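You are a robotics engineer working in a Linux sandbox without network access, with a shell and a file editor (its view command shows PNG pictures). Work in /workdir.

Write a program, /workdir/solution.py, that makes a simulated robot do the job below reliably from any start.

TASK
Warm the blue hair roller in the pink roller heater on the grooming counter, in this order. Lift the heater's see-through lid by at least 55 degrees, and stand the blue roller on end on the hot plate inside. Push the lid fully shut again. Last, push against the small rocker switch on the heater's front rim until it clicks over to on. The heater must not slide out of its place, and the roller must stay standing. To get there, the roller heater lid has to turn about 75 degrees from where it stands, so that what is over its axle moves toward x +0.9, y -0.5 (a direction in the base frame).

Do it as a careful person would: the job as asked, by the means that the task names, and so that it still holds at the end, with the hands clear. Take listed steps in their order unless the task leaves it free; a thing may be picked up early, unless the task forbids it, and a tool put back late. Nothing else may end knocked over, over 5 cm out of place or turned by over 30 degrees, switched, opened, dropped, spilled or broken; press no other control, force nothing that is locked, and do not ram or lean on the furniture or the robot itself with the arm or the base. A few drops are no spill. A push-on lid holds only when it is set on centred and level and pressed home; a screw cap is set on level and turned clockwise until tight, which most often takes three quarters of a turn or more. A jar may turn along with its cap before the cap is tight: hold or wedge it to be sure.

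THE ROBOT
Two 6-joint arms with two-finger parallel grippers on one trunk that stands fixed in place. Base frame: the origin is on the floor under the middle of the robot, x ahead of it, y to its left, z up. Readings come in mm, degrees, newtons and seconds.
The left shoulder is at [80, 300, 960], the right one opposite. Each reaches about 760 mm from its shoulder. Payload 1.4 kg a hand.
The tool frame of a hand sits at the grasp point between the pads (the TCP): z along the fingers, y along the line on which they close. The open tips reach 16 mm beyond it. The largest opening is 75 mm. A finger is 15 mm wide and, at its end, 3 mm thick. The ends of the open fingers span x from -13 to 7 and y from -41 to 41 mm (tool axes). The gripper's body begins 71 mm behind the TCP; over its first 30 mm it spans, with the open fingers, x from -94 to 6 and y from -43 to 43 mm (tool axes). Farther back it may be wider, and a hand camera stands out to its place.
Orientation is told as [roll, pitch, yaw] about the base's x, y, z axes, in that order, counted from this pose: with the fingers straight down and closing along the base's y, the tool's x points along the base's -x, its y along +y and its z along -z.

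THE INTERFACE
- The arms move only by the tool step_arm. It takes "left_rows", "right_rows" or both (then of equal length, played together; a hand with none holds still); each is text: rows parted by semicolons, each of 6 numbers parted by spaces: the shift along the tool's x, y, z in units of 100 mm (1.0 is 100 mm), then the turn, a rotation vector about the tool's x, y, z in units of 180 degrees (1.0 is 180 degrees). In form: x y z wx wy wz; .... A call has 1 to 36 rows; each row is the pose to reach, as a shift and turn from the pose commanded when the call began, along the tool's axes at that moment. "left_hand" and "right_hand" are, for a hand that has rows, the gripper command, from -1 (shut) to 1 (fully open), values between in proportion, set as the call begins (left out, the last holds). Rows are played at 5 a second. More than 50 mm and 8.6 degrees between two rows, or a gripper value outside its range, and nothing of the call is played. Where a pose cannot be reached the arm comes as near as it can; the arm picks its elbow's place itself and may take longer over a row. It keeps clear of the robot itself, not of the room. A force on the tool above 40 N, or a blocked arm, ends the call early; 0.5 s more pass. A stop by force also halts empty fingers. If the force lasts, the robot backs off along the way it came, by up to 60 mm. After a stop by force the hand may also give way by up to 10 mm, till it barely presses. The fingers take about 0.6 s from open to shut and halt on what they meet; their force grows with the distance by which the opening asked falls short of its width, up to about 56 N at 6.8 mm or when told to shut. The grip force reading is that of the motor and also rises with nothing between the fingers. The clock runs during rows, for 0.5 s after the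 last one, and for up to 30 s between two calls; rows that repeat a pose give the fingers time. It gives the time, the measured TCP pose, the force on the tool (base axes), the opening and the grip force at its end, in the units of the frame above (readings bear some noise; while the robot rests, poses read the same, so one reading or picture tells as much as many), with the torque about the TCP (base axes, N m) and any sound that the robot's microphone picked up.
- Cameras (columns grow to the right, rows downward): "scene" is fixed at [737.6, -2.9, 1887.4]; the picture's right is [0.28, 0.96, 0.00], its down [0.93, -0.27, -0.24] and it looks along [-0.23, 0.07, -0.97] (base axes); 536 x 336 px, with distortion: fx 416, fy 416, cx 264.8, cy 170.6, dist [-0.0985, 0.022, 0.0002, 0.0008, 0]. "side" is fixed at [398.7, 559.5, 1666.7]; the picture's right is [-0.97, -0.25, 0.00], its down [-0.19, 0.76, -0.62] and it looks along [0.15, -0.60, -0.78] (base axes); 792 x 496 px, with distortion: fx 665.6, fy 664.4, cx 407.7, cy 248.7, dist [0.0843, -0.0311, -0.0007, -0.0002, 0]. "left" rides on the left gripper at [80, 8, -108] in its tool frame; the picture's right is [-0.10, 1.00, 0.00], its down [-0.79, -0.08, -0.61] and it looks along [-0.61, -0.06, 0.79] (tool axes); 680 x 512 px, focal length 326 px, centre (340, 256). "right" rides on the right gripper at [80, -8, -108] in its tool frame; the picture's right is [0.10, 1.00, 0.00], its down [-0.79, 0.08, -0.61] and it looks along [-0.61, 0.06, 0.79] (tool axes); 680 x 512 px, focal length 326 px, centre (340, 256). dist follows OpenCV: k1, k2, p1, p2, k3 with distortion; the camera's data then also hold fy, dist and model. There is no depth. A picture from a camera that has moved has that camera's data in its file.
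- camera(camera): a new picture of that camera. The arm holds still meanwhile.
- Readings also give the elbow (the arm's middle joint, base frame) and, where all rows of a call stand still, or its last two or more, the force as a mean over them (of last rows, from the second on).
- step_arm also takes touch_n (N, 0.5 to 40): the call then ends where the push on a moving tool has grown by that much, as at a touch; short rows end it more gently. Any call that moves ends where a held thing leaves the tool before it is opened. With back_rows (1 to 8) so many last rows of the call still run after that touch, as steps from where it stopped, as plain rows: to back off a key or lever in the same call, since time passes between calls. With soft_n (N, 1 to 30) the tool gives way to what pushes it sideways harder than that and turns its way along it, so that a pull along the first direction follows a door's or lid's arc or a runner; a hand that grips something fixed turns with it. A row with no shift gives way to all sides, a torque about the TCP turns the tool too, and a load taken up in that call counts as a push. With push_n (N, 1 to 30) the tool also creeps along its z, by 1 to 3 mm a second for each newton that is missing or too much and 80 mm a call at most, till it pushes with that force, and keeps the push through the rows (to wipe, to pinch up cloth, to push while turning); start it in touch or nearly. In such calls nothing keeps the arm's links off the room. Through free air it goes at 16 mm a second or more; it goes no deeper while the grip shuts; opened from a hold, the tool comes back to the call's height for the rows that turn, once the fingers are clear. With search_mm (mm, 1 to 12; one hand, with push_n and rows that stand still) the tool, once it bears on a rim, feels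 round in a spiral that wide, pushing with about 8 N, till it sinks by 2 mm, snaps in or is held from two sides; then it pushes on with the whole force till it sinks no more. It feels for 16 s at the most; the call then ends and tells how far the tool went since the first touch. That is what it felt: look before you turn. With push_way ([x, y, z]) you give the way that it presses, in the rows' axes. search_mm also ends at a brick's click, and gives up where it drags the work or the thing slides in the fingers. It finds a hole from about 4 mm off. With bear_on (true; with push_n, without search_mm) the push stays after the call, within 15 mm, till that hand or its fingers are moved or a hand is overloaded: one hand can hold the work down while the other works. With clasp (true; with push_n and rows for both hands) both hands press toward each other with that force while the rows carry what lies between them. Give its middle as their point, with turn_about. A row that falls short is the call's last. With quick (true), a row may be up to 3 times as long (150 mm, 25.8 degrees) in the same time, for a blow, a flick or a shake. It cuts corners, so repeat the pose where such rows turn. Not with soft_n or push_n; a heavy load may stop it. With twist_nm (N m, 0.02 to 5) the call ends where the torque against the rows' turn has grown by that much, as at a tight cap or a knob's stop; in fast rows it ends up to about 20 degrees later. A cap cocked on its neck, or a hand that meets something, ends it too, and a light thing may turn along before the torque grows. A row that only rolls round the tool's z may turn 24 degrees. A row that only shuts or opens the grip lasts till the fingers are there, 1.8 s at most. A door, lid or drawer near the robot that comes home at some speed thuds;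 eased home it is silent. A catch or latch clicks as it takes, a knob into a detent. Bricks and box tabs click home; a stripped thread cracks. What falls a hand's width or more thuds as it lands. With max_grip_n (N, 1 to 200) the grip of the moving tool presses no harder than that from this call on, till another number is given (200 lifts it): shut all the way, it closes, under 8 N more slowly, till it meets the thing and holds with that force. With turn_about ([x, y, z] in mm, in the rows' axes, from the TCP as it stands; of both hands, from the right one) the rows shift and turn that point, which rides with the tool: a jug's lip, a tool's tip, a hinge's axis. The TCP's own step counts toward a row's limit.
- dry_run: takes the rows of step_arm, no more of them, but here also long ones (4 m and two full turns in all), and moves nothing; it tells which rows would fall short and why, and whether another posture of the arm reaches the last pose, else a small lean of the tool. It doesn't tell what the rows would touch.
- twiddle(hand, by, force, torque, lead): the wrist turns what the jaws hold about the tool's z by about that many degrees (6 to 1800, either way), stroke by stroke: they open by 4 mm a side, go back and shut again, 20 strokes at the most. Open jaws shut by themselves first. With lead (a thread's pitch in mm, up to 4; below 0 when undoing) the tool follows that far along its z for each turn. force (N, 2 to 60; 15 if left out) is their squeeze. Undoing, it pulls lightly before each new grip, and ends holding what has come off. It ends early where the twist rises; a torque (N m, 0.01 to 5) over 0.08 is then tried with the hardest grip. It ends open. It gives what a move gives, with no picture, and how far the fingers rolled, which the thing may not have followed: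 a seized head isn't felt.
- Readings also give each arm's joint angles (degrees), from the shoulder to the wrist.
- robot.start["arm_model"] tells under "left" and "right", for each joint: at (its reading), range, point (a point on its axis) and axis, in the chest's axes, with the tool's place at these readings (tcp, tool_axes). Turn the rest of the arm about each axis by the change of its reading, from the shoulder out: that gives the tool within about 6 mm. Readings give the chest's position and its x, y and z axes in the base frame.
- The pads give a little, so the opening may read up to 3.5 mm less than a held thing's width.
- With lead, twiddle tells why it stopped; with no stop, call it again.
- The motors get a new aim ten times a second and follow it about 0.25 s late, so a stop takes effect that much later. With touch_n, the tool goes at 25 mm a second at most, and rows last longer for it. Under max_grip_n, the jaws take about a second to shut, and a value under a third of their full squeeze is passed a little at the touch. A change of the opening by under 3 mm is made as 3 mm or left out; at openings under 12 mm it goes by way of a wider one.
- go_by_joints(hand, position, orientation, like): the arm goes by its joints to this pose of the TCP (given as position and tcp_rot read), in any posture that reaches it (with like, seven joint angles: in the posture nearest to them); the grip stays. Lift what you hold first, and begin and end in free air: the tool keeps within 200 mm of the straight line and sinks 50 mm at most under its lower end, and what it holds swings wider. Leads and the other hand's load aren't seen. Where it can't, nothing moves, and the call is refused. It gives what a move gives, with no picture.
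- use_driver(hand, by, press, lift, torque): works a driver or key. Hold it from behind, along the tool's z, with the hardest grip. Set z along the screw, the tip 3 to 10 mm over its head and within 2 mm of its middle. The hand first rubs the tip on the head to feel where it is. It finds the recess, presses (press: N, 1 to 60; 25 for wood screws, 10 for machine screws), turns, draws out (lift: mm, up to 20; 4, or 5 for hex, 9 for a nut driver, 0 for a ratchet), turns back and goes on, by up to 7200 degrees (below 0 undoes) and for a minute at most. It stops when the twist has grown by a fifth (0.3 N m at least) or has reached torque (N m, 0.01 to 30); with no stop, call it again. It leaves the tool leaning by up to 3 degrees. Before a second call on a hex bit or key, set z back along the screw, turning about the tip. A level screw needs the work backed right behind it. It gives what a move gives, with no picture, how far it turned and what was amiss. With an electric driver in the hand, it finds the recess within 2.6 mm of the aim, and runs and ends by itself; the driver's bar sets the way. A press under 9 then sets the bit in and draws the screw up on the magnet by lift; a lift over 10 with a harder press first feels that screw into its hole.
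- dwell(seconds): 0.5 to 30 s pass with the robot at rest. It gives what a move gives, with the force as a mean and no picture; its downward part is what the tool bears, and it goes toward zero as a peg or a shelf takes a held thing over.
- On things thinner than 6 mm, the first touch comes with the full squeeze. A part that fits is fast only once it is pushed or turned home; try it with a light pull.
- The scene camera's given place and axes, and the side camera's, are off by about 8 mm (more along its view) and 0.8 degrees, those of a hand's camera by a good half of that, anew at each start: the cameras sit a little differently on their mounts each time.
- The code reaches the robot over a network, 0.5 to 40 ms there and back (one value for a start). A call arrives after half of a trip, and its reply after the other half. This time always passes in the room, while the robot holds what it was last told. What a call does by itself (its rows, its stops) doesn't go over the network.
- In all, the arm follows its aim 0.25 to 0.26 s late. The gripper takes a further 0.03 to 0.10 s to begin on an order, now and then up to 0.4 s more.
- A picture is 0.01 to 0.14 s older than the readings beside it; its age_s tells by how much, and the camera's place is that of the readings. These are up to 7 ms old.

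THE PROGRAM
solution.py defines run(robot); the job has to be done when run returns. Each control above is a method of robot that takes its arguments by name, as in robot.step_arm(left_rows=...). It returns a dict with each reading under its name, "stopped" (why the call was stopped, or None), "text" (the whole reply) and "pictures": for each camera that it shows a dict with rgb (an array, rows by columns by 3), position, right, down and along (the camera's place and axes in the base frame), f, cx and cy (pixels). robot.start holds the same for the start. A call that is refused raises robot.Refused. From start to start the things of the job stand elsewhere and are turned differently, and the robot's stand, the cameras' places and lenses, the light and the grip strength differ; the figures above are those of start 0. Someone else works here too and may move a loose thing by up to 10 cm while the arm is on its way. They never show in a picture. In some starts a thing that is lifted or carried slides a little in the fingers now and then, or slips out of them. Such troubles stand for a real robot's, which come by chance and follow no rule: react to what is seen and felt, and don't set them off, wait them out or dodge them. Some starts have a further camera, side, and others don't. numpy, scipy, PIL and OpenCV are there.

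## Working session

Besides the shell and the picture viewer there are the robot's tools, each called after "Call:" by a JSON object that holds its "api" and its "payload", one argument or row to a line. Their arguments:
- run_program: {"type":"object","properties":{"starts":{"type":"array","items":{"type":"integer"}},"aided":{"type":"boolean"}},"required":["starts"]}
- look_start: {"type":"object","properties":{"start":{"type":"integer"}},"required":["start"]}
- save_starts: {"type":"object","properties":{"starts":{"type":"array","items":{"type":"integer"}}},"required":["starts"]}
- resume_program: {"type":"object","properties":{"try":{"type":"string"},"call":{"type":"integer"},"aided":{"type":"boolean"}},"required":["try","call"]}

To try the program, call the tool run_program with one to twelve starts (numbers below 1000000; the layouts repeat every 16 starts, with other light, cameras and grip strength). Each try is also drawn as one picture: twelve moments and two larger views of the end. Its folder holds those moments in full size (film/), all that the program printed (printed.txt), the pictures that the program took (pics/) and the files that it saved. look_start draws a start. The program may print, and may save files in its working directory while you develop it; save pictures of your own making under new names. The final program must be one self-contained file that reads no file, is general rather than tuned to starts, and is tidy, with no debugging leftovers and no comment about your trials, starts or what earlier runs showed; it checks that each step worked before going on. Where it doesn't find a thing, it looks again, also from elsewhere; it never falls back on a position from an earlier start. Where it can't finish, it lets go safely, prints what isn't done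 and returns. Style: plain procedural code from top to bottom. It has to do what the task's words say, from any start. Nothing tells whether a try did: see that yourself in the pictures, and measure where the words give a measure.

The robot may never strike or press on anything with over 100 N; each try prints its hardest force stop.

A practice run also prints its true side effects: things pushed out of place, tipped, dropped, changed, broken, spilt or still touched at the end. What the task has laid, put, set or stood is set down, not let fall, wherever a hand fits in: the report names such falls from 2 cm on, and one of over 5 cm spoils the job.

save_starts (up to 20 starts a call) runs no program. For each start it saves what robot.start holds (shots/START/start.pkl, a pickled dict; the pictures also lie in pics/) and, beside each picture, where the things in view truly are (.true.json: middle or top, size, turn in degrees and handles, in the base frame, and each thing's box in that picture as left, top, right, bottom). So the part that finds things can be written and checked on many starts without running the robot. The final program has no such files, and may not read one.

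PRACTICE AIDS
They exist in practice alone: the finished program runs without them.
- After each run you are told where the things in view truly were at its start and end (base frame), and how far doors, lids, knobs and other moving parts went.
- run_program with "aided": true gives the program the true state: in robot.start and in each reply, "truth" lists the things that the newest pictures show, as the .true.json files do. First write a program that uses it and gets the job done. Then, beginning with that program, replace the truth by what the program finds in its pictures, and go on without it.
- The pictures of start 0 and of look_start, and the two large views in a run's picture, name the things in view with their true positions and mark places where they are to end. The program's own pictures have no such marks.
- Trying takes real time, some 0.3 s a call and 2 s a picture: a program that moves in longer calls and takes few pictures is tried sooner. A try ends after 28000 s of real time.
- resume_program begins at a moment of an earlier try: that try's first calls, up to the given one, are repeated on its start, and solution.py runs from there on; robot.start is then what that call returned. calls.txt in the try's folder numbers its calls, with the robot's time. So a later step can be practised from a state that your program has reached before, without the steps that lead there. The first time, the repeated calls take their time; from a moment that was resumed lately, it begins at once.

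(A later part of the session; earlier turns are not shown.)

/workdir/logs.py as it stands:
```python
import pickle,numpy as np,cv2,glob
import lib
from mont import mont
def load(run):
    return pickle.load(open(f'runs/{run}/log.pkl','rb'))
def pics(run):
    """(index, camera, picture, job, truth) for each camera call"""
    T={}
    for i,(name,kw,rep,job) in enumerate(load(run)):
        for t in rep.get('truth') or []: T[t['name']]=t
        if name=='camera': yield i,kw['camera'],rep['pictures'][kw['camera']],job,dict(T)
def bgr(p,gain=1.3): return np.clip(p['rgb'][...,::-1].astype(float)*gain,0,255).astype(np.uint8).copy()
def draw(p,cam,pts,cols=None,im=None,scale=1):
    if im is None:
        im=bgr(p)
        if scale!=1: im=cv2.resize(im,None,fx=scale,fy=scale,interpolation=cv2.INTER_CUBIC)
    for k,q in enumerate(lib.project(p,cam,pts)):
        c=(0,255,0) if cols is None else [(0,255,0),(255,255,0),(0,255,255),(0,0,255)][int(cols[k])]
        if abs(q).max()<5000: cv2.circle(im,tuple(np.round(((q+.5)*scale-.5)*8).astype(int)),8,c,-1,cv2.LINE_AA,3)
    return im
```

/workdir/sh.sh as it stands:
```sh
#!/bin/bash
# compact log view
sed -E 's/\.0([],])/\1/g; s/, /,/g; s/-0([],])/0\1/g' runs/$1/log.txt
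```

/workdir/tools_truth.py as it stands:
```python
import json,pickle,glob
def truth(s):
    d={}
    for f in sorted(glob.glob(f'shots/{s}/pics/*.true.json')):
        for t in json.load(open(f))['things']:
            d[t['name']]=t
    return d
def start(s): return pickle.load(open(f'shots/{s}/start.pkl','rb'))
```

```bash
cd /workdir && cat src/b_vision.py
```

```text
# ---------------------------------------------------------------- pictures

def camera_pose(picture):
    axes = np.column_stack([picture[key] for key in ("right", "down", "along")])
    return pose(picture["position"], Rotation.from_matrix(axes).as_matrix())


def project(picture, camera, points):
    seen = (np.asarray(points, float) - camera[:3, 3]) @ camera[:3, :3]
    depth = np.maximum(seen[..., 2], 1.0)
    x, y = seen[..., 0] / depth, seen[..., 1] / depth
    if "dist" in picture:
        k1, k2, p1, p2, k3 = picture["dist"]
        r2 = np.minimum(x * x + y * y, 1.5)
        scale = 1 + r2 * (k1 + r2 * (k2 + r2 * k3))
        x, y = (x * scale + 2 * p1 * x * y + p2 * (r2 + 2 * x * x),
                y * scale + 2 * p2 * x * y + p1 * (r2 + 2 * y * y))
    return np.stack([picture["f"] * x + picture["cx"],
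                     picture.get("fy", picture["f"]) * y + picture["cy"]], -1)


def sight_lines(picture, camera, pixels):
    lens = np.array([[picture["f"], 0, picture["cx"]],
                     [0, picture.get("fy", picture["f"]), picture["cy"]], [0, 0, 1.0]])
    flat = cv2.undistortPoints(np.asarray(pixels, float).reshape(-1, 1, 2), lens,
                               np.array(picture.get("dist", [0] * 5), float))[:, 0]
    return unit(np.c_[flat, np.ones(len(flat))] @ camera[:3, :3].T)


def at_height(picture, camera, pixels, height):
    lines = sight_lines(picture, camera, pixels)
    return camera[:3, 3] + lines * ((height - camera[2, 3]) / np.minimum(lines[:, 2:], -1e-3))


def sample(image, pixels, outside=0.0):
    return map_coordinates(image, [pixels[..., 1], pixels[..., 0]], order=1, cval=outside)


def colour_maps(picture):
    """Colour measures that hardly depend on the light, and what is free to be seen."""
    level = np.log(cv2.GaussianBlur(picture["rgb"].astype(np.float32), (0, 0), 0.8) + 8)
    red, green, blue = level[..., 0], level[..., 1], level[..., 2]
    pink = red + blue - 2 * green
    pink -= np.percentile(pink, 25)
    blueness = blue - np.maximum(red, green)
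    blueness -= np.median(blueness)
    light = level.mean(2)
    robot = ((light < np.median(light[:300]) - 0.55) & (cv2.GaussianBlur(pink, (0, 0), 2) < 0.2)
             & (blueness < 0.28)).astype(np.uint8)
    robot = cv2.morphologyEx(robot, cv2.MORPH_OPEN, np.ones((5, 5), np.uint8))
    covered = robot | cv2.erode((blueness > 0.3).astype(np.uint8), np.ones((3, 3), np.uint8))
    free = 1 - cv2.dilate(covered, np.ones((9, 9), np.uint8))
    return {"pink": pink, "red": red, "blue": blueness, "teal": green - red, "light": light,
            "robot": robot, "free": free.astype(np.float32)}


def peak_offsets(steps, strength):
    """Where each row of strength peaks, finer than the steps, and how high."""
    rows = np.arange(len(strength))
    best = (strength * (1 - 0.3 * (steps / steps[-1]) ** 2)).argmax(1)
    inner = np.clip(best, 1, len(steps) - 2)
    before, peak, after = (strength[rows, inner + k] for k in (-1, 0, 1))
    shift = 0.5 * (before - after) / np.minimum(before - 2 * peak + after, -1e-6)
    sound = (best == inner) & (before > 0) & (after > 0)
    return steps[inner] + np.clip(shift, -1, 1) * (steps[1] - steps[0]), peak * sound


def fit_mount(picture, tool, opening):
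    """The hand camera's true pose on its tool, from the outline of the fingers."""
    points, ways = [], []
    for side in (1, -1):
        corners = (FINGER + [0, opening / 2, 0]) * [1, side, 1]
        for start, end, count in zip(corners, corners[1:], (14, 4, 4, 8, 14)):
            points.extend(np.linspace(start, end, count + 4)[2:-2])
            ways.extend([unit(end - start) * side] * count)
    points, ways = np.array(points), np.array(ways)
    light = np.sqrt(cv2.GaussianBlur(picture["rgb"].astype(np.float32).mean(2), (0, 0), 0.7))
    told = np.linalg.inv(tool) @ camera_pose(picture)
    spread = np.array([4, 4, 4, 0.005, 0.005, 0.005])
    change = np.zeros(6)
    for width in (32, 16, 8, 5, 3):
        camera = nudged(told, change, told[:3, 3])
        pixels = project(picture, camera, points)
        normals = unit(project(picture, camera, points + ways) - pixels)[:, ::-1] * [1, -1]
        steps = np.arange(-width, width + 0.1, 0.5)
        across = pixels[:, None] + steps[None, :, None] * normals[:, None]
        offsets, strength = peak_offsets(steps, sample(light, across + normals[:, None])
                                         - sample(light, across - normals[:, None]))
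        found, good = pixels + offsets[:, None] * normals, strength > 0.6

        def misfit(trial):
            off = project(picture, nudged(told, trial, told[:3, 3]), points) - found
            return np.r_[(off * normals).sum(1) * good / 0.7, trial / spread]

        change = least_squares(misfit, change, loss="soft_l1", x_scale=spread).x
    matched = good & (np.abs(misfit(change)[:-6]) < 1.5)
    return nudged(told, change, told[:3, 3]) if matched.mean() > 0.7 else None


# ---------------------------------------------------------------- the heater's outline

# How the picture changes across an edge, from the part outward.
PINK_FALLS, PINK_RISES, LIGHT_FALLS = 0, 1, 2


def box_outline(box, eye, motion=np.eye(4), spacing=4.0, upright_only=False):
    """Points on the outline of a rounded box seen from eye, with outward normals."""
    radius = box[2]
    low, high = np.array(box[0], float) + radius, np.array(box[1], float) - radius
    if upright_only:
        low[2], high[2] = box[0][2] + 2, box[1][2] - 2
    eye = apply(np.linalg.inv(motion), eye)
    points, normals = [np.zeros((0, 3))], [np.zeros((0, 3))]
    for along in ((2,) if upright_only else (0, 1, 2)):
        others = [(along + 1) % 3, (along + 2) % 3]
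        for signs in itertools.product((-1, 1), repeat=2):
            start = low.copy()
            start[others] = np.where(np.array(signs) > 0, high[others], low[others])
            end = start.copy()
            end[along] = high[along]
            facing = (eye - start)[others] * signs > 0
            if facing[0] != facing[1]:
                normal = unit(np.cross(end - start, start - eye))
                normal *= np.sign(normal[others] @ signs)
                points.append(spaced(start, end, spacing) + radius * normal)
                normals.append(np.tile(normal, (len(points[-1]), 1)))
    return apply(motion, np.vstack(points)), np.vstack(normals) @ motion[:3, :3].T


def spaced(start, end, spacing):
    count = int(np.linalg.norm(end - start) / spacing) + 1
    return start + np.outer((np.arange(count) + 0.5) / count, end - start)


def top_edges(box, eye, near):
    """Points on the near or the far top edges of a box, with normals that point up."""
    low, high = np.array(box[0], float), np.array(box[1], float)
    points, normals = [np.zeros((0, 3))], [np.zeros((0, 3))]
    for across, sign in itertools.product((0, 1), (-1, 1)):
        start, end = low + 12, high - 12
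        start[2] = end[2] = box[1][2]
        start[across] = end[across] = (high if sign > 0 else low)[across]
        if (eye - start)[across] * sign * (1 if near else -1) > 15:
            normal = unit(np.cross(end - start, start - eye))
            points.append(spaced(start, end, 4.0))
            normals.append(np.tile(normal * np.sign(normal[2]), (len(points[-1]), 1)))
    return np.vstack(points), np.vstack(normals)


def heater_outline(eye, lid_angle, rocker_angle, from_afar=False):
    """The heater's edges that show from eye: points, outward normals and kinds."""
    lid = swung(HINGE, lid_angle)
    parts = []

    def add(edges, kind, shown):
        points, normals = edges
        keep = shown(points + 3 * normals)
        parts.append((points[keep], normals[keep], np.full(keep.sum(), kind)))

    def behind(box, points, motion=np.eye(4)):
        return hidden_by(box, eye, points, motion)

    add(box_outline(BASE, eye), PINK_FALLS, lambda p: ~behind(TRAY, p) & ~behind(LID, p, lid))
    add(box_outline(TRAY, eye, upright_only=True), PINK_FALLS,
        lambda p: ~behind(BASE, p) & ((lid_angle < 5) | ~behind(LID, p, lid)))
    add(box_outline(ROCKER, eye, swung(ROCKER_PIVOT, rocker_angle), 2.0), PINK_RISES,
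        lambda p: (behind(BASE, p) | behind(TRAY, p)) & (eye[0] < 0) & (p[:, 2] > 33))
    if lid_angle < 5:
        front_wall = (TRAY[0], (TRAY[0][0] + 1, TRAY[1][1], TRAY[1][2]))
        add(top_edges(TRAY, eye, near=True), LIGHT_FALLS, lambda p: ~behind(TAB, p))
        add(box_outline(TAB, eye, lid, 2.0), LIGHT_FALLS,
            lambda p: behind(LID, p, lid) & ~behind(front_wall, p))
    else:
        opening = (np.add(TRAY[0], (8, 8, 30)), np.add(TRAY[1], (-8, -8, 0)))
        add(top_edges(WELL, eye, near=True), PINK_FALLS, lambda p: behind(PLATE, p))
        add(top_edges(PLATE, eye, near=False), PINK_RISES, lambda p: behind(opening, p))
        add(top_edges(RIM, eye, near=False), PINK_FALLS,
            lambda p: ~behind(LID, p, lid) & ~behind(BASE, p))
    if from_afar:
        add(box_outline(LID, eye, lid), PINK_FALLS,
            lambda p: ~behind(BASE, p) & ~behind(TRAY, p) & ~behind(TAB, p, lid))
    return tuple(np.concatenate(column) for column in zip(*parts))


def outline_in_picture(picture, camera, points, normals):
    """Pixels of outline points and the outline's normals there."""
    pixels = project(picture, camera, points)
    along = unit(np.cross(normals, points - camera[:3, 3]))
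    across = unit(project(picture, camera, points + along) - pixels)[:, ::-1] * [1, -1]
    outward = project(picture, camera, points + normals) - pixels
    return pixels, across * np.sign((outward * across).sum(1))[:, None]


def match_edges(picture, maps, camera, outline, width):
    """Looks for the outline within width pixels; gives the points, pixels and normals
    of what was found, and how many points were free to be seen."""
    points, normals, kinds = outline
    pixels, across = outline_in_picture(picture, camera, points, normals)
    steps = np.arange(-width - 3, width + 3.1, 0.5)
    strips = (pixels[:, None, None] + steps[:, None, None] * across[:, None, None]
              + np.arange(-2, 3)[:, None] * (across[:, ::-1] * [1, -1])[:, None, None])
    pink, red, free = (sample(maps[key], strips).mean(2) for key in ("pink", "red", "free"))
    kinds = kinds[:, None]
    level = np.where(kinds == LIGHT_FALLS, red, np.where(kinds == PINK_RISES, -pink, pink))
    beside_pink = np.where(kinds == PINK_RISES, pink[:, 12:], pink[:, :-12]) > 0.15
    clear = np.minimum(free[:, 3:-9], free[:, 9:-3]) > 0.99
    offsets, strength = peak_offsets(steps[6:-6],
                                     (level[:, 3:-9] - level[:, 9:-3]) * beside_pink * clear)
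    good = strength > 0.06
    found = pixels + offsets[:, None] * across
    return points[good], found[good], across[good], clear[:, clear.shape[1] // 2].sum()


def match_lamps(picture, maps, camera, width):
    """Looks for the green and the red lamp; gives them in the form of match_edges."""
    points, found, across = [], [], []
    size = 2 * width + 5
    for lamp, sign in LAMPS:
        x, y = np.round(project(picture, camera, lamp)).astype(int)
        window = np.s_[max(y - size, 0):max(y + size + 1, 0), max(x - size, 0):max(x + size + 1, 0)]
        patch, free = maps["pink"][window], maps["free"][window]
        if patch.shape != (2 * size + 1, 2 * size + 1) or not free[size, size]:
            continue
        patch = sign * (patch - np.median(patch)) * free
        labels = cv2.connectedComponents((patch > patch.max() / 2).astype(np.uint8))[1]
        spot = np.argwhere(labels == labels.flat[patch.argmax()])
        if patch.max() > 0.2 and len(spot) < 150:
            points += [lamp] * 10
            found += [spot.mean(0)[::-1] + [x - size, y - size]] * 10
            across += [(1, 0), (0, 1)] * 5
    return np.reshape(points, (-1, 3)), np.reshape(found, (-1, 2)), np.reshape(across, (-1, 2))


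def best_guesses(picture, maps, camera, about, outline, guesses, count):
    """Those of many small camera motions that lay the outline best on the picture's edges."""
    points, normals, kinds = outline
    across = outline_in_picture(picture, camera, points, normals)[1]
    across[kinds == PINK_RISES] *= -1
    blur = picture["f"] / 110 if "dist" not in picture else 1.5
    pink = cv2.GaussianBlur(((maps["pink"] > 0.17) & (maps["pink"] < 0.9)).astype(np.float32),
                            (0, 0), blur)
    slopes = []
    for key in ("pink", "red"):
        slope = np.dstack(np.gradient(cv2.GaussianBlur(maps[key], (0, 0), blur))[::-1])
        weight = np.minimum(2 * pink, 1) * maps["free"] / np.sqrt((slope ** 2).sum(2) + 0.015 ** 2)
        slopes.append(np.pad(slope * weight[..., None], ((1, 1), (1, 1), (0, 0))))
    moved = about + np.einsum("kji,knj->kni", Rotation.from_rotvec(guesses[:, 3:]).as_matrix(),
                              points - about - guesses[:, None, :3])
    pixels = project(picture, camera, moved)
    x, y = (np.clip(np.round(pixels[..., k]) + 1, 0, slopes[0].shape[1 - k] - 1).astype(int)
            for k in (0, 1))
    agree = -(np.array(slopes)[(kinds == LIGHT_FALLS).astype(int), y, x] * across).sum(2)
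    score = (np.maximum(agree, 0) ** 2).sum(1)
    best = []
    for _ in range(count):
        index = score.argmax()
        best.append(guesses[index])
        score[np.median(np.abs(pixels - pixels[index]).max(2), axis=1) < 4 * blur] = -1
    return best


def fit_heater(picture, maps, camera, about, spread, outline_from, guesses=None):
    """The motion of the camera about a point that explains the heater in the picture.
    Gives the motion, its standard deviations, and the count and share of matched edges."""
    starts = [np.zeros(6)]
    if guesses is not None:
        starts = best_guesses(picture, maps, camera, about, outline_from(camera[:3, 3]), guesses, 4)
    best = (np.zeros(6), spread, 0, 0.0)
    for change in starts:
        for width in ((6, 4, 3, 3) if "dist" in picture else (14, 10, 8, 5, 3, 3)):
            now = nudged(camera, change, about)
            *edges, in_view = match_edges(picture, maps, now, outline_from(now[:3, 3]), width)
            points, found, across = (np.concatenate(pair) for pair in
                                     zip(edges, match_lamps(picture, maps, now, width)))

            def pixel_misfit(trial):
                off = project(picture, nudged(camera, trial, about), points) - found
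                return (off * across).sum(1)

            def misfit(trial):
                off = pixel_misfit(trial) / (width / 4)
                return np.r_[0.5 * np.sign(off) * np.sqrt(np.log1p(off ** 2)), trial / spread]

            result = least_squares(misfit, change, x_scale=spread)
            change = result.x
        matched = np.abs(pixel_misfit(change)) < 1.2
        if matched.sum() > best[2]:
            doubt = np.sqrt(np.diag(np.linalg.inv(result.jac.T @ result.jac)))
            best = (change, doubt, matched.sum(), matched[:len(edges[0])].sum() / max(in_view, 1))
    return best



def heater_from_afar(picture, lid_angle):
    """The heater's pose on the counter in a fixed camera's picture, or None."""
    maps, camera = colour_maps(picture), camera_pose(picture)
    xs, ys = np.meshgrid(np.arange(300, 1100, 5.0), np.arange(-750, 750, 5.0), indexing="ij")
    plan = np.dstack([xs, ys, np.full(xs.shape, COUNTER_Z + 50)])
    pink = (sample(maps["pink"], project(picture, camera, plan)) > 0.14).astype(np.float32)
    around = np.dstack(np.meshgrid(*[np.arange(-180, 181, 5.0)] * 2, indexing="ij"))
    yaws = np.arange(-90, 90, 6)
    scores = []
    for yaw in yaws:
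        beyond = (np.abs(around @ turn("z", yaw)[:2, :2]) - BASE[1][:2]).max(2)
        shape = (beyond < 0) - 1.0 * ((beyond > 10) & (beyond < 45))
        scores.append(cv2.filter2D(pink, -1, shape / (beyond < 0).sum(),
                                   borderType=cv2.BORDER_CONSTANT))
    scores = np.array(scores) * (xs < FARTHEST_X)
    small = np.arange(-20, 21, 5)
    guesses = np.array([[x, y, 0, 0, 0, np.radians(yaw)]
                        for x in small for y in small for yaw in (-9, -6, -3, 0, 3, 6, 9)])
    best, most = None, 0
    for _ in range(3):
        k, i, j = np.unravel_index(scores.argmax(), scores.shape)
        if scores[k, i, j] < 0.5:
            break
        heater = pose([xs[i, j], ys[i, j], COUNTER_Z], turn("z", yaws[k]))
        change, _, count, share = fit_heater(
            picture, maps, np.linalg.inv(heater) @ camera, np.zeros(3),
            np.array([20, 20, 3, 0.01, 0.01, 0.1]),
            lambda eye: heater_outline(eye, lid_angle, ROCKER_OFF, from_afar=True), guesses)
        trace("afar", yaws[k], scores[k, i, j], change[:3], count, share)
        if count > max(most, 80) and share > 0.45:
            flat = nudged(np.eye(4), change * [1, 1, 0, 0, 0, 1], np.zeros(3))
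            best, most = heater @ np.linalg.inv(flat), count
        scores[:, np.hypot(xs - xs[i, j], ys - ys[i, j]) < 120] = 0
    return best


def edge_score(picture, maps, camera, outline):
    """How well an outline lies on edges of the picture."""
    points, normals, kinds = outline
    pixels, across = outline_in_picture(picture, camera, points, normals)
    inner, outer = pixels - 1.5 * across, pixels + 1.5 * across
    pink, red = (sample(maps[key], inner) - sample(maps[key], outer) for key in ("pink", "red"))
    step = np.choose(kinds, [pink, -pink, red])
    beside_pink = sample(maps["pink"], np.where(kinds[:, None] == PINK_RISES, outer, inner)) > 0.12
    return np.sum(np.tanh(np.maximum(step, 0) / 0.2) ** 2 * beside_pink
                  * (sample(maps["free"], pixels) > 0.99))


def lid_outline(eye, angle):
    lid = swung(HINGE, angle)
    points, normals = box_outline(LID, eye, lid)
    keep = ~(hidden_by(BASE, eye, points) | hidden_by(TRAY, eye, points)
             | hidden_by(TAB, eye, points, lid))
    tab, tab_normals = box_outline(TAB, eye, lid, 1.0)
    on_lid = hidden_by(LID, eye, tab + 2 * tab_normals, lid)
    return (np.vstack([points[keep], tab]), np.vstack([normals[keep], tab_normals]),
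            np.r_[np.full(keep.sum(), PINK_FALLS), np.where(on_lid, LIGHT_FALLS, PINK_FALLS)])


def rocker_outline(eye, angle):
    points, normals = box_outline(ROCKER, eye, swung(ROCKER_PIVOT, angle), 1.0)
    keep = points[:, 2] > 36
    return points[keep], normals[keep], np.full(keep.sum(), PINK_RISES)


def best_angle(picture, maps, camera, outline_at, angles):
    """The angle of a moving part that fits the picture best."""
    scores = [edge_score(picture, maps, camera, outline_at(camera[:3, 3], a)) for a in angles]
    return angles[np.argmax(gaussian_filter1d(scores, 1.0, mode="nearest"))]


# ---------------------------------------------------------------- the roller's outline

def blue_patches(maps, smallest):
    """The borders of the blue patches, the largest first, without their paler reflections."""
    blue = maps["blue"]
    count, labels, stats, _ = cv2.connectedComponentsWithStats((blue > 0.22).astype(np.uint8))
    patches = []
    for label in sorted(range(1, count), key=lambda k: -stats[k, cv2.CC_STAT_AREA])[:30]:
        inside = labels == label
        level = np.percentile(blue[inside], 75)
        core = cv2.morphologyEx((inside & (blue > 0.78 * level)).astype(np.uint8), cv2.MORPH_OPEN,
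                                np.ones((3, 3), np.uint8))
        patch = cv2.dilate(core, np.ones((5, 5), np.uint8)) & (blue > 0.48 * level)
        if level > 0.32 and patch.sum() >= smallest:
            borders = cv2.findContours(patch, cv2.RETR_EXTERNAL, cv2.CHAIN_APPROX_NONE)[0]
            patches.append(max(borders, key=cv2.contourArea)[:, 0].astype(float))
    return patches


def fit_roller(picture, maps, camera, border, axis, tilt_spread, heater_hides=False):
    """Fits a cylinder into the planes that touch a patch's border.
    Gives its middle, its axis and the misfit in pixels."""
    eye, lines = camera[:3, 3], sight_lines(picture, camera, border)
    toward = unit(lines.mean(0))
    sideways = np.linalg.svd(toward[None])[2][1:]
    angles = np.radians(np.arange(0, 360, 7.5))
    ways = np.c_[np.cos(angles), np.sin(angles)] @ sideways
    reach = (lines @ ways.T / (lines @ toward)[:, None]).max(0)
    planes = unit(ways - reach[:, None] * toward)
    distance = 27 / reach.mean()
    tilts = np.linalg.svd(axis[None])[2][1:]

    def touching(state):
        now = unit(axis + state[3:] @ tilts)
        along = (planes @ now)[:, None]
        return (state[:3] + np.sign(along) * now * ROLLER_HEIGHT / 2
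                + unit(planes - along * now) * ROLLER_RADIUS)

    def beyond(state):
        return (((touching(state) - eye) * planes).sum(1) * picture["f"]
                / np.linalg.norm(state[:3] - eye))

    def misfit(state):
        off = beyond(state)
        softened = np.where(off > 0, 2 * np.sqrt(np.log1p((off / 2) ** 2)) * weight, off)
        return np.r_[softened, 2 * state[3:] / np.radians(tilt_spread)]

    state, weight = np.r_[eye + distance * toward, 0, 0], np.ones(len(planes))
    open_view = 1.0 - cv2.dilate(maps["robot"], np.ones((7, 7), np.uint8))
    for _ in range(3):
        state = least_squares(misfit, state, x_scale=[1, 1, 1, 0.03, 0.03]).x
        weight = 1.0 * (sample(open_view, project(picture, camera, touching(state))) > 0.5)
        if heater_hides:
            weight *= ~hidden_by(TRAY, eye, touching(state), stop=True)
    error = np.sqrt((misfit(state) ** 2).sum() / max(weight.sum() - 5, 1))
    return state[:3], unit(axis + state[3:] @ tilts), error
```

```bash
cd /workdir && ./sh.sh 007_start1 | grep -E 'above wall|draw|lid |>>' | cut -c1-200 | head -60; cat show.py; ls runs/007_start1 runs/007_start1/film
```

```text
[4] lid 0.0 rocker 12 t 5.1 tcp [-150.4,-9.7,156.3] lag [-3.5,1.1,1.4] F [-5.3,-0.2,-2.2] w 75.0 [0,-12,[667,58,882],-120,[620,-212,878]]
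[46] lid 80.5 rocker 12 t 36.4 tcp [-151.8,-0.6,155.6] lag [-1.4,-0.8,1.5] F [-5.9,-1.7,-1.9] w 75.0 [77.8,-12,[667,58,882],-120,[620,-212,878]]
[50] lid 80.5 rocker 12 t 45.1 tcp [-129.7,-213.8,151.3] lag [-1,-3.4,-0.7] F [-3.2,-5.8,-2.6] w 75.0 [77.8,-12,[667,58,882],-120,[620,-212,878]]
[97] lid 78.5 rocker 12 t 98.2 tcp [-155.3,4.4,156.6] lag [-4.9,1.4,1.5] F [-5,-1,-2.6] w 0.0 [77.9,-12,[667,58,882],-120,[657,10,917]]
[99] above wall t 103.2 tcp [60.3,-47.7,224] lag [-1.3,1,6.6] F [-9.9,-0.9,-2.4] w 0.0 [77.9,-12,[667,58,882],-120,[657,10,917]]
[101] draw 78 t 104.9 tcp [63.6,-47.5,204.7] lag [5,1.4,19.3] F [9.3,1,3.1] w 0.0 [78,-12,[667,58,882],-120,[657,10,917]]
[103] draw 73 t 106.3 tcp [53.9,-47.3,202.8] lag [6,1.5,17.8] F [-7.4,-1.2,-1] w 0.0 [78.2,-12,[667,58,882],-120,[657,10,917]]
[105] draw 68 t 107.2 tcp [43.1,-46.9,201] lag [6.1,1.9,17.9] F [-3.4,0,0.3] w 0.0 [78.2,-12,[667,58,882],-120,[657,10,917]]
[107] draw 63 t 108.2 tcp [28.2,-48.5,162.5] lag [2.2,0.3,-17.2] F [8.8,0.6,0.5] w 0.0 [78.2,-12,[667,58,882],-120,[657,10,917]]
[109] draw 58 t 109.1 tcp [16.6,-48.2,164.4] lag [1.2,0.6,-11] F [13.8,0.2,0.7] w 0.0 [78.2,-12,[667,58,882],-120,[657,10,917]]
[111] draw 52 t 110.1 tcp [7.3,-48.9,159.8] lag [2.1,0,-10.2] F [7.3,1,1.2] w 0.0 [78.2,-12,[667,58,882],-120,[657,10,917]]
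[113] draw 47 t 111.0 tcp [-2.5,-48.9,154.8] lag [2,0,-9] F [12.4,0.5,-0.1] w 0.0 [78.2,-12,[667,58,882],-120,[657,10,917]]
[115] draw 42 t 112.0 tcp [-12.1,-49.9,147.5] lag [1.4,-1.1,-9.2] F [7.5,-0.3,0.4] w 0.0 [78.2,-12,[667,58,882],-120,[657,10,917]]
[118] lid 79.0 rocker 10 t 115.6 tcp [-150.1,-3.7,160.7] lag [-0.7,-1,5.5] F [-3.5,0.1,-1.4] w 0.0 [78.2,-12,[667,58,882],-120,[657,10,917]]
[120] above wall t 120.6 tcp [61,-48,223.3] lag [-1.7,0.6,5.8] F [-9.5,-1.1,-3.4] w 0.0 [78.2,-12,[667,58,882],-120,[657,10,917]]
[122] draw 79 t 122.5 tcp [64.3,-47.7,204.2] lag [5.8,1.1,24.7] F [8,1.5,2.9] w 0.0 [78.8,-12,[667,57,882],-120,[657,10,917]]
[124] draw 74 t 123.9 tcp [54.8,-47.8,202.9] lag [7.1,1,23.7] F [1.1,0.1,1.2] w 0.0 [79.6,-12,[667,57,882],-120,[657,10,917]]
[126] draw 68 t 124.8 tcp [39.8,-48.7,183.6] lag [3.2,0.1,6.2] F [4.7,-0.1,2.6] w 0.0 [79.6,-12,[667,57,882],-120,[657,10,917]]
[128] draw 63 t 125.8 tcp [26.3,-48.6,160.6] lag [0.8,0.3,-13.4] F [10.1,0.7,0.3] w 0.0 [79.6,-12,[667,57,882],-120,[657,10,917]]
[130] draw 58 t 126.7 tcp [15.5,-48.8,159.7] lag [0.8,0.1,-9.9] F [8.7,1.4,1.1] w 0.0 [79.6,-12,[667,57,882],-120,[657,10,917]]
[132] draw 53 t 127.7 tcp [5.5,-49.2,153.8] lag [1.1,-0.3,-10.5] F [9.1,0.7,0.8] w 0.0 [79.6,-12,[667,57,882],-120,[657,10,917]]
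[134] draw 47 t 128.6 tcp [-4.3,-49.4,148.3] lag [1.1,-0.5,-9.7] F [7.8,0,0.2] w 0.0 [79.6,-12,[667,57,882],-120,[657,10,917]]
[136] draw 42 t 129.6 tcp [-13.8,-50,141.6] lag [0.9,-1.1,-9.2] F [6.6,-0.1,1.6] w 0.0 [79.6,-12,[667,57,882],-120,[657,10,917]]
[139] lid 80.5 rocker 10 t 133.2 tcp [-151.4,-1.3,159.5] lag [-1.3,-1.6,4.5] F [-3.6,-0.7,-0.2] w 0.0 [79.6,-12,[667,57,882],-120,[657,10,917]]
[141] above wall t 138.4 tcp [63.4,-47.8,222] lag [-2.4,0.9,4.9] F [-9.8,0.2,-2.1] w 0.0 [79.6,-12,[667,57,882],-120,[657,10,917]]
[143] draw 80 t 140.6 tcp [65.7,-48.3,202.9] lag [5.1,0.6,29.8] F [9.1,0.4,3.1] w 0.0 [81,-12,[667,57,882],-120,[657,10,917]]
[145] draw 75 t 141.9 tcp [56.3,-48.1,201.7] lag [7.1,0.8,28.6] F [-0.6,-0.4,1] w 0.0 [82.9,-12,[667,57,882],-120,[657,10,917]]
[147] draw 70 t 143.3 tcp [38,-48.5,166] lag [-0.1,0.4,-5.9] F [-5.1,0.3,-2.8] w 0.0 [82.9,-12,[667,57,882],-120,[657,10,917]]
[149] draw 64 t 144.4 tcp [27.7,-48.5,158.2] lag [1.3,0.3,-10.4] F [9.9,0.5,1.1] w 0.0 [82.9,-12,[667,57,882],-120,[657,10,917]]
[151] draw 58 t 145.6 tcp [16.1,-49,153.7] lag [1,-0.1,-10.5] F [14,0.5,1] w 0.0 [82.9,-12,[667,57,882],-120,[657,10,917]]
[153] draw 53 t 146.7 tcp [5,-49.1,148] lag [0.7,-0.2,-10.7] F [4.5,0,-0.3] w 0.0 [82.9,-12,[667,57,882],-120,[657,10,917]]
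[155] draw 48 t 147.9 tcp [-4.8,-49.8,141.9] lag [1.1,-0.9,-10.3] F [7.2,0.5,0.2] w 0.0 [82.9,-12,[667,57,882],-120,[657,10,917]]
[157] draw 42 t 149.0 tcp [-14.2,-50.1,135.3] lag [1.3,-1.2,-9.5] F [8.8,-0.2,-0.4] w 0.0 [82.9,-12,[667,57,882],-120,[657,10,917]]
[160] lid 84.0 rocker 10 t 152.7 tcp [-151.5,-0.8,157.8] lag [-1.4,-0.5,3] F [-4.7,-1.6,-2] w 0.0 [82.9,-12,[667,57,882],-120,[657,10,917]]
[162] above wall t 157.8 tcp [71.9,-47.6,223.9] lag [-1.2,1.1,7.2] F [-8.8,-0.4,-2.1] w 0.0 [82.9,-12,[667,57,882],-120,[657,10,917]]
[164] draw 84 t 160.1 tcp [72.7,-47.8,201.1] lag [5.4,1.1,34.4] F [7.2,0.3,3.9] w 0.0 [85.8,-12,[667,57,882],-120,[657,10,917]]
[166] draw 78 t 161.5 tcp [62,-48.2,201.1] lag [7.3,0.7,33.8] F [0.3,0.3,0.9] w 0.0 [85.9,-12,[667,57,882],-120,[657,10,917]]
[168] draw 72 t 162.9 tcp [43.1,-48.7,156.3] lag [0.7,0.3,-10.3] F [-10,-0.6,-3.6] w 0.0 [85.9,-12,[667,57,882],-120,[657,10,917]]
[170] draw 66 t 164.1 tcp [32.2,-49.3,155.7] lag [2.3,-0.4,-8.3] F [6.3,0.1,-0.8] w 0.0 [85.9,-12,[667,57,882],-120,[657,10,917]]
[172] draw 60 t 165.2 tcp [18.7,-49.1,149.5] lag [1.2,-0.2,-10] F [6.8,0.9,2.2] w 0.0 [85.9,-12,[667,57,882],-120,[657,10,917]]
[174] draw 54 t 166.4 tcp [6.9,-49.5,143.9] lag [1.4,-0.6,-9.9] F [9.7,0.5,0.6] w 0.0 [85.9,-12,[667,57,882],-120,[657,10,917]]
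[176] draw 48 t 167.5 tcp [-4.1,-49.9,137.2] lag [1.7,-1,-9.7] F [6.7,0.4,0.4] w 0.0 [85.9,-12,[667,57,882],-120,[657,10,917]]
[178] draw 42 t 168.7 tcp [-15,-50.1,129.1] lag [1.3,-1.1,-9.7] F [8.3,0.8,-0.5] w 0.0 [85.9,-12,[667,57,882],-120,[657,10,917]]
[181] lid 86.0 rocker 10 t 172.5 tcp [-150.1,-2.5,157] lag [0,-2.2,2] F [-4.6,-1.4,-1.5] w 0.0 [85.9,-12,[667,57,882],-120,[657,10,917]]
[183] above wall t 177.7 tcp [75.2,-47.3,222.6] lag [-2.1,1.4,6.7] F [-9.5,-0.3,-1.7] w 0.0 [85.9,-12,[667,57,882],-120,[657,10,917]]
[185] draw 86 t 180.3 tcp [75.8,-47.8,200.4] lag [5,1.2,40.5] F [10.7,0.7,3.6] w 0.0 [86.4,-12,[667,57,882],-120,[657,10,917]]
[187] draw 80 t 181.8 tcp [65.1,-48.1,201] lag [7.2,0.9,39.4] F [-1.3,-0.3,0.1] w 0.0 [86.5,-12,[667,57,882],-120,[657,10,917]]
[189] draw 73 t 183.2 tcp [45.5,-48.3,156.7] lag [0.7,0.6,-4.4] F [-6,-0.1,-1.2] w 0.0 [86.5,-12,[667,57,882],-120,[657,10,917]]
[191] draw 67 t 184.3 tcp [33.7,-49.4,150.4] lag [2,-0.5,-8.2] F [8.8,1.3,0.7] w 0.0 [86.5,-12,[667,57,882],-120,[657,10,917]]
[193] draw 61 t 185.5 tcp [19.8,-50.1,144.2] lag [1.2,-1.2,-10] F [9.4,0.6,-1] w 0.0 [86.5,-12,[667,57,882],-120,[657,10,917]]
[195] draw 55 t 186.6 tcp [7.7,-50,138.6] lag [1.7,-1,-9.8] F [10.9,1,0.5] w 0.0 [86.5,-12,[667,57,882],-120,[657,10,917]]
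[197] draw 48 t 187.8 tcp [-4.8,-50.4,131.6] lag [1.1,-1.4,-9.6] F [7.5,-0.4,1] w 0.0 [86.5,-12,[667,57,882],-120,[657,10,917]]
[199] draw 42 t 189.0 tcp [-16.4,-49.8,123.3] lag [0.4,-0.8,-9.5] F [4.9,0.5,-0.5] w 0.0 [86.5,-12,[667,57,882],-120,[657,10,917]]
[202] lid 86.5 rocker 10 t 192.9 tcp [-149.8,-0.8,159.8] lag [-0.2,-1.2,4.7] F [-3,-1.4,-1.5] w 0.0 [86.5,-12,[667,57,882],-120,[657,10,917]]
[204] above wall t 198.1 tcp [76.4,-47.9,221.7] lag [-1.9,0.9,5.8] F [-9.4,-0.1,-1.7] w 0.0 [86.5,-12,[667,57,882],-120,[657,10,917]]
[206] draw 86 t 200.8 tcp [76.2,-46.8,199.8] lag [5.2,2.2,45.9] F [6.6,0.9,4.4] w 0.0 [86.3,-12,[667,57,882],-120,[657,10,917]]
[208] draw 80 t 202.4 tcp [66,-48.4,200.6] lag [8.1,0.7,45] F [-0.4,0,1.4] w 0.0 [86.3,-12,[667,57,882],-120,[657,10,917]]
[210] draw 74 t 203.7 tcp [45.4,-48.9,156.9] lag [0.8,0.1,1.7] F [-0.2,-0.1,-1.9] w 0.0 [86.3,-12,[667,57,882],-120,[657,10,917]]
[212] draw 67 t 204.9 tcp [32.5,-48.9,140.1] lag [1.1,0.1,-12.7] F [9.8,0.7,-1.1] w 0.0 [86.3,-12,[667,57,882],-120,[657,10,917]]
[214] draw 61 t 206.0 tcp [19.2,-49.6,137.3] lag [1.2,-0.6,-11.1] F [8.7,-0.6,-0.5] w 0.0 [86.3,-12,[667,57,882],-120,[657,10,917]]
import sys
from logs import *
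from lib import *
# usage: show.py cols width run:call[:mask] ...
ims=[]
for a in sys.argv[3:]:
    run,n,*o=a.split(':'); L=load(run); name,kw,rep,job=L[int(n)]; c=kw['camera']; p=rep['pictures'][c]
    im=bgr(p)
    if c in('left','right') and 'o' in ''.join(o):
        job=L[min(int(n)+1,len(L)-1)][3]; h=job['hands'][c]; h['read']=L[int(n)][3]['hands'][c]['read']; cam=true_pose(job,h)@h['mount']
        ol=heater_outline(cam[:3,3],job['lid'],job['rocker']); im=draw(p,cam,ol[0],ol[2])
    if 'm' in ''.join(o):
        m=colour_maps(p)
        cv2.drawContours(im,cv2.findContours(m['robot'],cv2.RETR_LIST,cv2.CHAIN_APPROX_NONE)[0],-1,(0,0,255),1)
        for b in blue_patches(m,100): cv2.drawContours(im,[b.astype(np.int32)[:,None]],-1,(0,255,255),1)
    cv2.putText(im,a,(5,im.shape[0]-8),0,.6,(255,255,255),1); ims.append(im)
mont(ims,'v/a.png',int(sys.argv[1]),int(sys.argv[2]))
runs/007_start1:
calls.txt
film
film.png
log.pkl
log.txt
pics
printed.txt
solution.py

runs/007_start1/film:
00_0s.png
01_55s.png
02_109s.png
03_141s.png
04_163s.png
05_180s.png
06_185s.png
07_202s.png
08_209s.png
09_226s.png
10_228s.png
11_232s.png
```

```bash
cd /workdir && ./sh.sh 007_start5 | grep -E 'lift |lid |lower|down|released|left standing|place|>>' | cut -c1-190 | head -60; cat t14.py
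```

```text
[4] lid 0.0 rocker 12 t 5.3 tcp [-148.5,2.2,149.9] lag [0,-0.1,5.1] F [-7,-0.9,-2] w 75.1 [0,-12,[717,58,882],-120,[673,-276,878]]
[12] lift -5.4 r -1.9 t 16.7 tcp [-59.3,3.2,111.5] lag [-1.4,0.4,3.4] F [-3.3,-1.3,1.3] w 75.1 [0,-12,[717,58,882],-120,[673,-276,878]]
[14] lift -6.1 r -2.1 t 17.7 tcp [-58.4,4.1,109.9] lag [0,0.8,-12.7] F [-0.7,0.3,-3.1] w 75.1 [0,-12,[717,58,882],-120,[673,-276,878]]
[16] lift -0.0 r -0.2 t 18.6 tcp [-59.1,3.5,124.5] lag [0.9,0.5,-12.3] F [0,1.1,-2.5] w 75.1 [0.1,-12,[717,58,882],-120,[673,-276,878]]
[18] lift 1.5 r 1.7 t 19.6 tcp [-59.5,3.7,128.7] lag [-1.4,0.6,-22.2] F [0.1,-0.2,-4.2] w 75.1 [1.3,-12,[717,58,882],-120,[673,-276,878]]
[20] lift 6.6 r 1.9 t 20.6 tcp [-57,3.3,140.8] lag [-2,0.2,-23.6] F [-0.7,1.1,-3.7] w 75.1 [6.2,-12,[717,58,882],-120,[673,-276,878]]
[22] lift 12.1 r 1.0 t 21.6 tcp [-52.1,4,153.3] lag [-1.6,0.5,-24] F [-1.3,0.9,-3.1] w 75.1 [11.3,-12,[717,58,882],-120,[673,-276,878]]
[24] lift 17.9 r 0.6 t 22.6 tcp [-46.2,4.5,166.1] lag [-0.4,1.3,-23.7] F [-3.9,0.2,-4.5] w 75.1 [17.1,-12,[717,58,882],-120,[673,-276,878]]
[26] lift 24.8 r 2.8 t 23.6 tcp [-40.3,4.1,181.6] lag [-0.2,1.7,-20.2] F [-2.3,0.9,-2.3] w 75.1 [24.3,-12,[717,58,882],-120,[673,-276,878]]
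[28] lift 35.4 r 12.8 t 24.5 tcp [-32.7,3.4,208.7] lag [-1.8,1.3,-3] F [-5.9,-0.3,-0.3] w 75.1 [36.1,-12,[717,58,882],-120,[673,-276,878]]
[30] lift 45.6 r 12.7 t 25.5 tcp [-14.1,3.4,226.1] lag [-2.5,1,13.3] F [-8.2,0.3,-1.2] w 75.1 [46.7,-12,[717,58,882],-120,[673,-276,878]]
[32] lift 50.3 r -4.8 t 26.7 tcp [6,4.5,218.2] lag [-3.1,1.8,7.5] F [-9.6,-2.1,-1.2] w 75.1 [50.6,-12,[717,58,882],-120,[673,-276,878]]
[34] lift 55.9 r -4.3 t 27.7 tcp [17.5,4.8,225] lag [-2.2,2.9,3.1] F [-11.1,-0.5,-1.6] w 75.1 [56.2,-12,[717,58,882],-120,[673,-276,878]]
[36] lift 61.0 r -4.3 t 28.6 tcp [28.7,4.5,229.8] lag [-2.3,3.7,-1.6] F [-14.6,-0.7,-2.2] w 75.1 [61.2,-12,[717,58,882],-120,[673,-276,878]]
[38] lift 67.0 r 3.3 t 29.6 tcp [39.6,4.2,241.4] lag [-3.3,4.2,1.5] F [-11.7,-1.8,-2.3] w 75.1 [67.6,-12,[717,58,882],-120,[673,-276,878]]
[40] lift 73.4 r 3.6 t 30.6 tcp [52.2,3.4,244.2] lag [-3,3.7,5.3] F [-14.1,-1.8,-2.1] w 75.1 [74.2,-12,[717,58,882],-120,[673,-276,878]]
[42] lift 77.2 r 3.5 t 32.0 tcp [57.4,4,243.6] lag [-3.1,3.4,8.6] F [-14.8,-1.5,-0.2] w 75.1 [79,-12,[717,58,882],-120,[673,-276,878]]
[46] lid 82.0 rocker 14 t 38.4 tcp [-157.4,-8.9,165.3] lag [0.3,-0.9,3.8] F [-4.7,-1.1,-2.1] w 75.1 [78.2,-12,[717,58,882],-120,[673,-276,878]]
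[50] lid 82.0 rocker 12 t 47.3 tcp [-119.9,-212.9,148.1] lag [0.1,-5.7,3.5] F [-2.9,-4.8,-1.8] w 75.1 [78.2,-12,[717,58,882],-120,[673,-276,878]]
[68] place [19,-80,-3,19.7,12.4]
[70] lower 15.3 t 74.1 tcp [14.4,-82,100.5] lag [-0.2,-1.1,7.9] F [-2.4,-4.1,1.2] w 33.5 [78.2,-12,[717,58,882],-120,[693,-18,933]]
[72] lower 11.9 t 75.1 tcp [15.9,-81.4,97.1] lag [0.2,0.3,9.5] F [0.5,1.1,2.2] w 33.5 [78.2,-12,[717,58,882],-120,[694,-18,929]]
[74] lower 5.7 t 76.0 tcp [15.7,-82.5,90.9] lag [-0.1,0.4,8.3] F [0.4,1.2,1.9] w 33.5 [78.2,-12,[717,58,882],-120,[693,-18,923]]
[76] lower 0.6 t 77.0 tcp [16.1,-83,85.8] lag [0.1,0.3,8.2] F [1.4,2.4,2.6] w 33.5 [78.2,-12,[717,58,882],-120,[693,-18,918]]
[78] down t 78.0 tcp [17.3,-81.3,85.5] lag [2.1,3.1,12.9] F [3.3,5.6,2.3] w 33.3 [78.2,-12,[717,58,882],-120,[695,-17,918]]
[80] released t 80.2 tcp [17.5,-81,86] lag [2.4,3.3,13.4] F [-0.2,0.7,0.5] w 52.4 [78.2,-12,[717,58,882],-120,[695,-17,917]]
[83] left standing t 83.5 tcp [-20.6,-131.1,149.3] lag [2,2.4,-6.9] F [4,4.1,0] w 52.4 [78.3,-12,[717,57,882],-120,[695,-17,917]]
[86] lid 78.5 rocker 12 t 90.2 tcp [-153.8,6.6,157.4] lag [-2.5,3.1,1.8] F [-3.7,-1.4,0] w 0.0 [78.3,-12,[717,57,882],-120,[695,-17,917]]
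[107] lid 79.0 rocker 12 t 110.8 tcp [-148.5,-4.3,162] lag [0.6,-1.4,7.3] F [-6.6,-2.7,-1.8] w 0.0 [79.1,-12,[717,57,882],-120,[695,-17,917]]
[128] lid 78.5 rocker 12 t 131.5 tcp [-149.7,-2.4,158.6] lag [0.4,-2.2,3.2] F [-5.7,-1.4,-2.1] w 0.0 [78.6,-12,[717,57,882],-120,[695,-17,917]]
[149] lid 79.5 rocker 12 t 152.5 tcp [-148.1,-1.1,162.1] lag [1.6,-1.3,7.5] F [-1.9,-1.6,-0.8] w 0.0 [79.3,-12,[717,57,882],-120,[695,-17,917]]
[170] lid 78.0 rocker 12 t 174.5 tcp [-151.1,-2.9,159] lag [-0.8,-2.7,3.8] F [-6.5,-2,-3.1] w 0.0 [78.3,-12,[717,57,882],-120,[695,-17,917]]
[191] lid 78.5 rocker 12 t 195.9 tcp [-149.4,-0.3,161.4] lag [0.2,-0.2,6.4] F [-4.9,-1.6,-1.9] w 0.0 [78.7,-12,[717,57,882],-120,[695,-17,917]]
[212] lid 79.0 rocker 12 t 217.9 tcp [-148.6,-1.1,158.5] lag [1.6,-1.8,3.3] F [-5.5,-1.3,-2.8] w 0.0 [78.8,-12,[717,57,882],-120,[695,-17,917]]
from lib import *
import lib,time,glob
from tools_truth import *
lib.trace=lambda *a: print('    ',*[np.round(v,1) if isinstance(v,(np.ndarray,float)) else v for v in a]) if a[0]==W else None
class R:
    def camera(s,camera): return {'pictures':s.start['pictures']}
for s in range(16):
    r=R(); r.start=start(s); job=begin(r); T=truth(s); job['heater']=pose(T['roller heater']['centre'][:2]+[850],turn('z',-30)); job['lid']=75
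    W=''; pl=[apply(job['heater'],p)-T['blue hair roller']['centre'] for p in roller_from_afar(job)]
    print(s,T['roller heater']['centre'][:2],T['blue hair roller']['centre'][:2],np.round(pl).tolist())
    if s in(0,1,2,3,5):
        W='grip'; t=time.process_time(); best_grip(job,job['hands']['right'],apply(np.linalg.inv(job['heater']),T['blue hair roller']['centre'])); print(time.process_time()-t)
```

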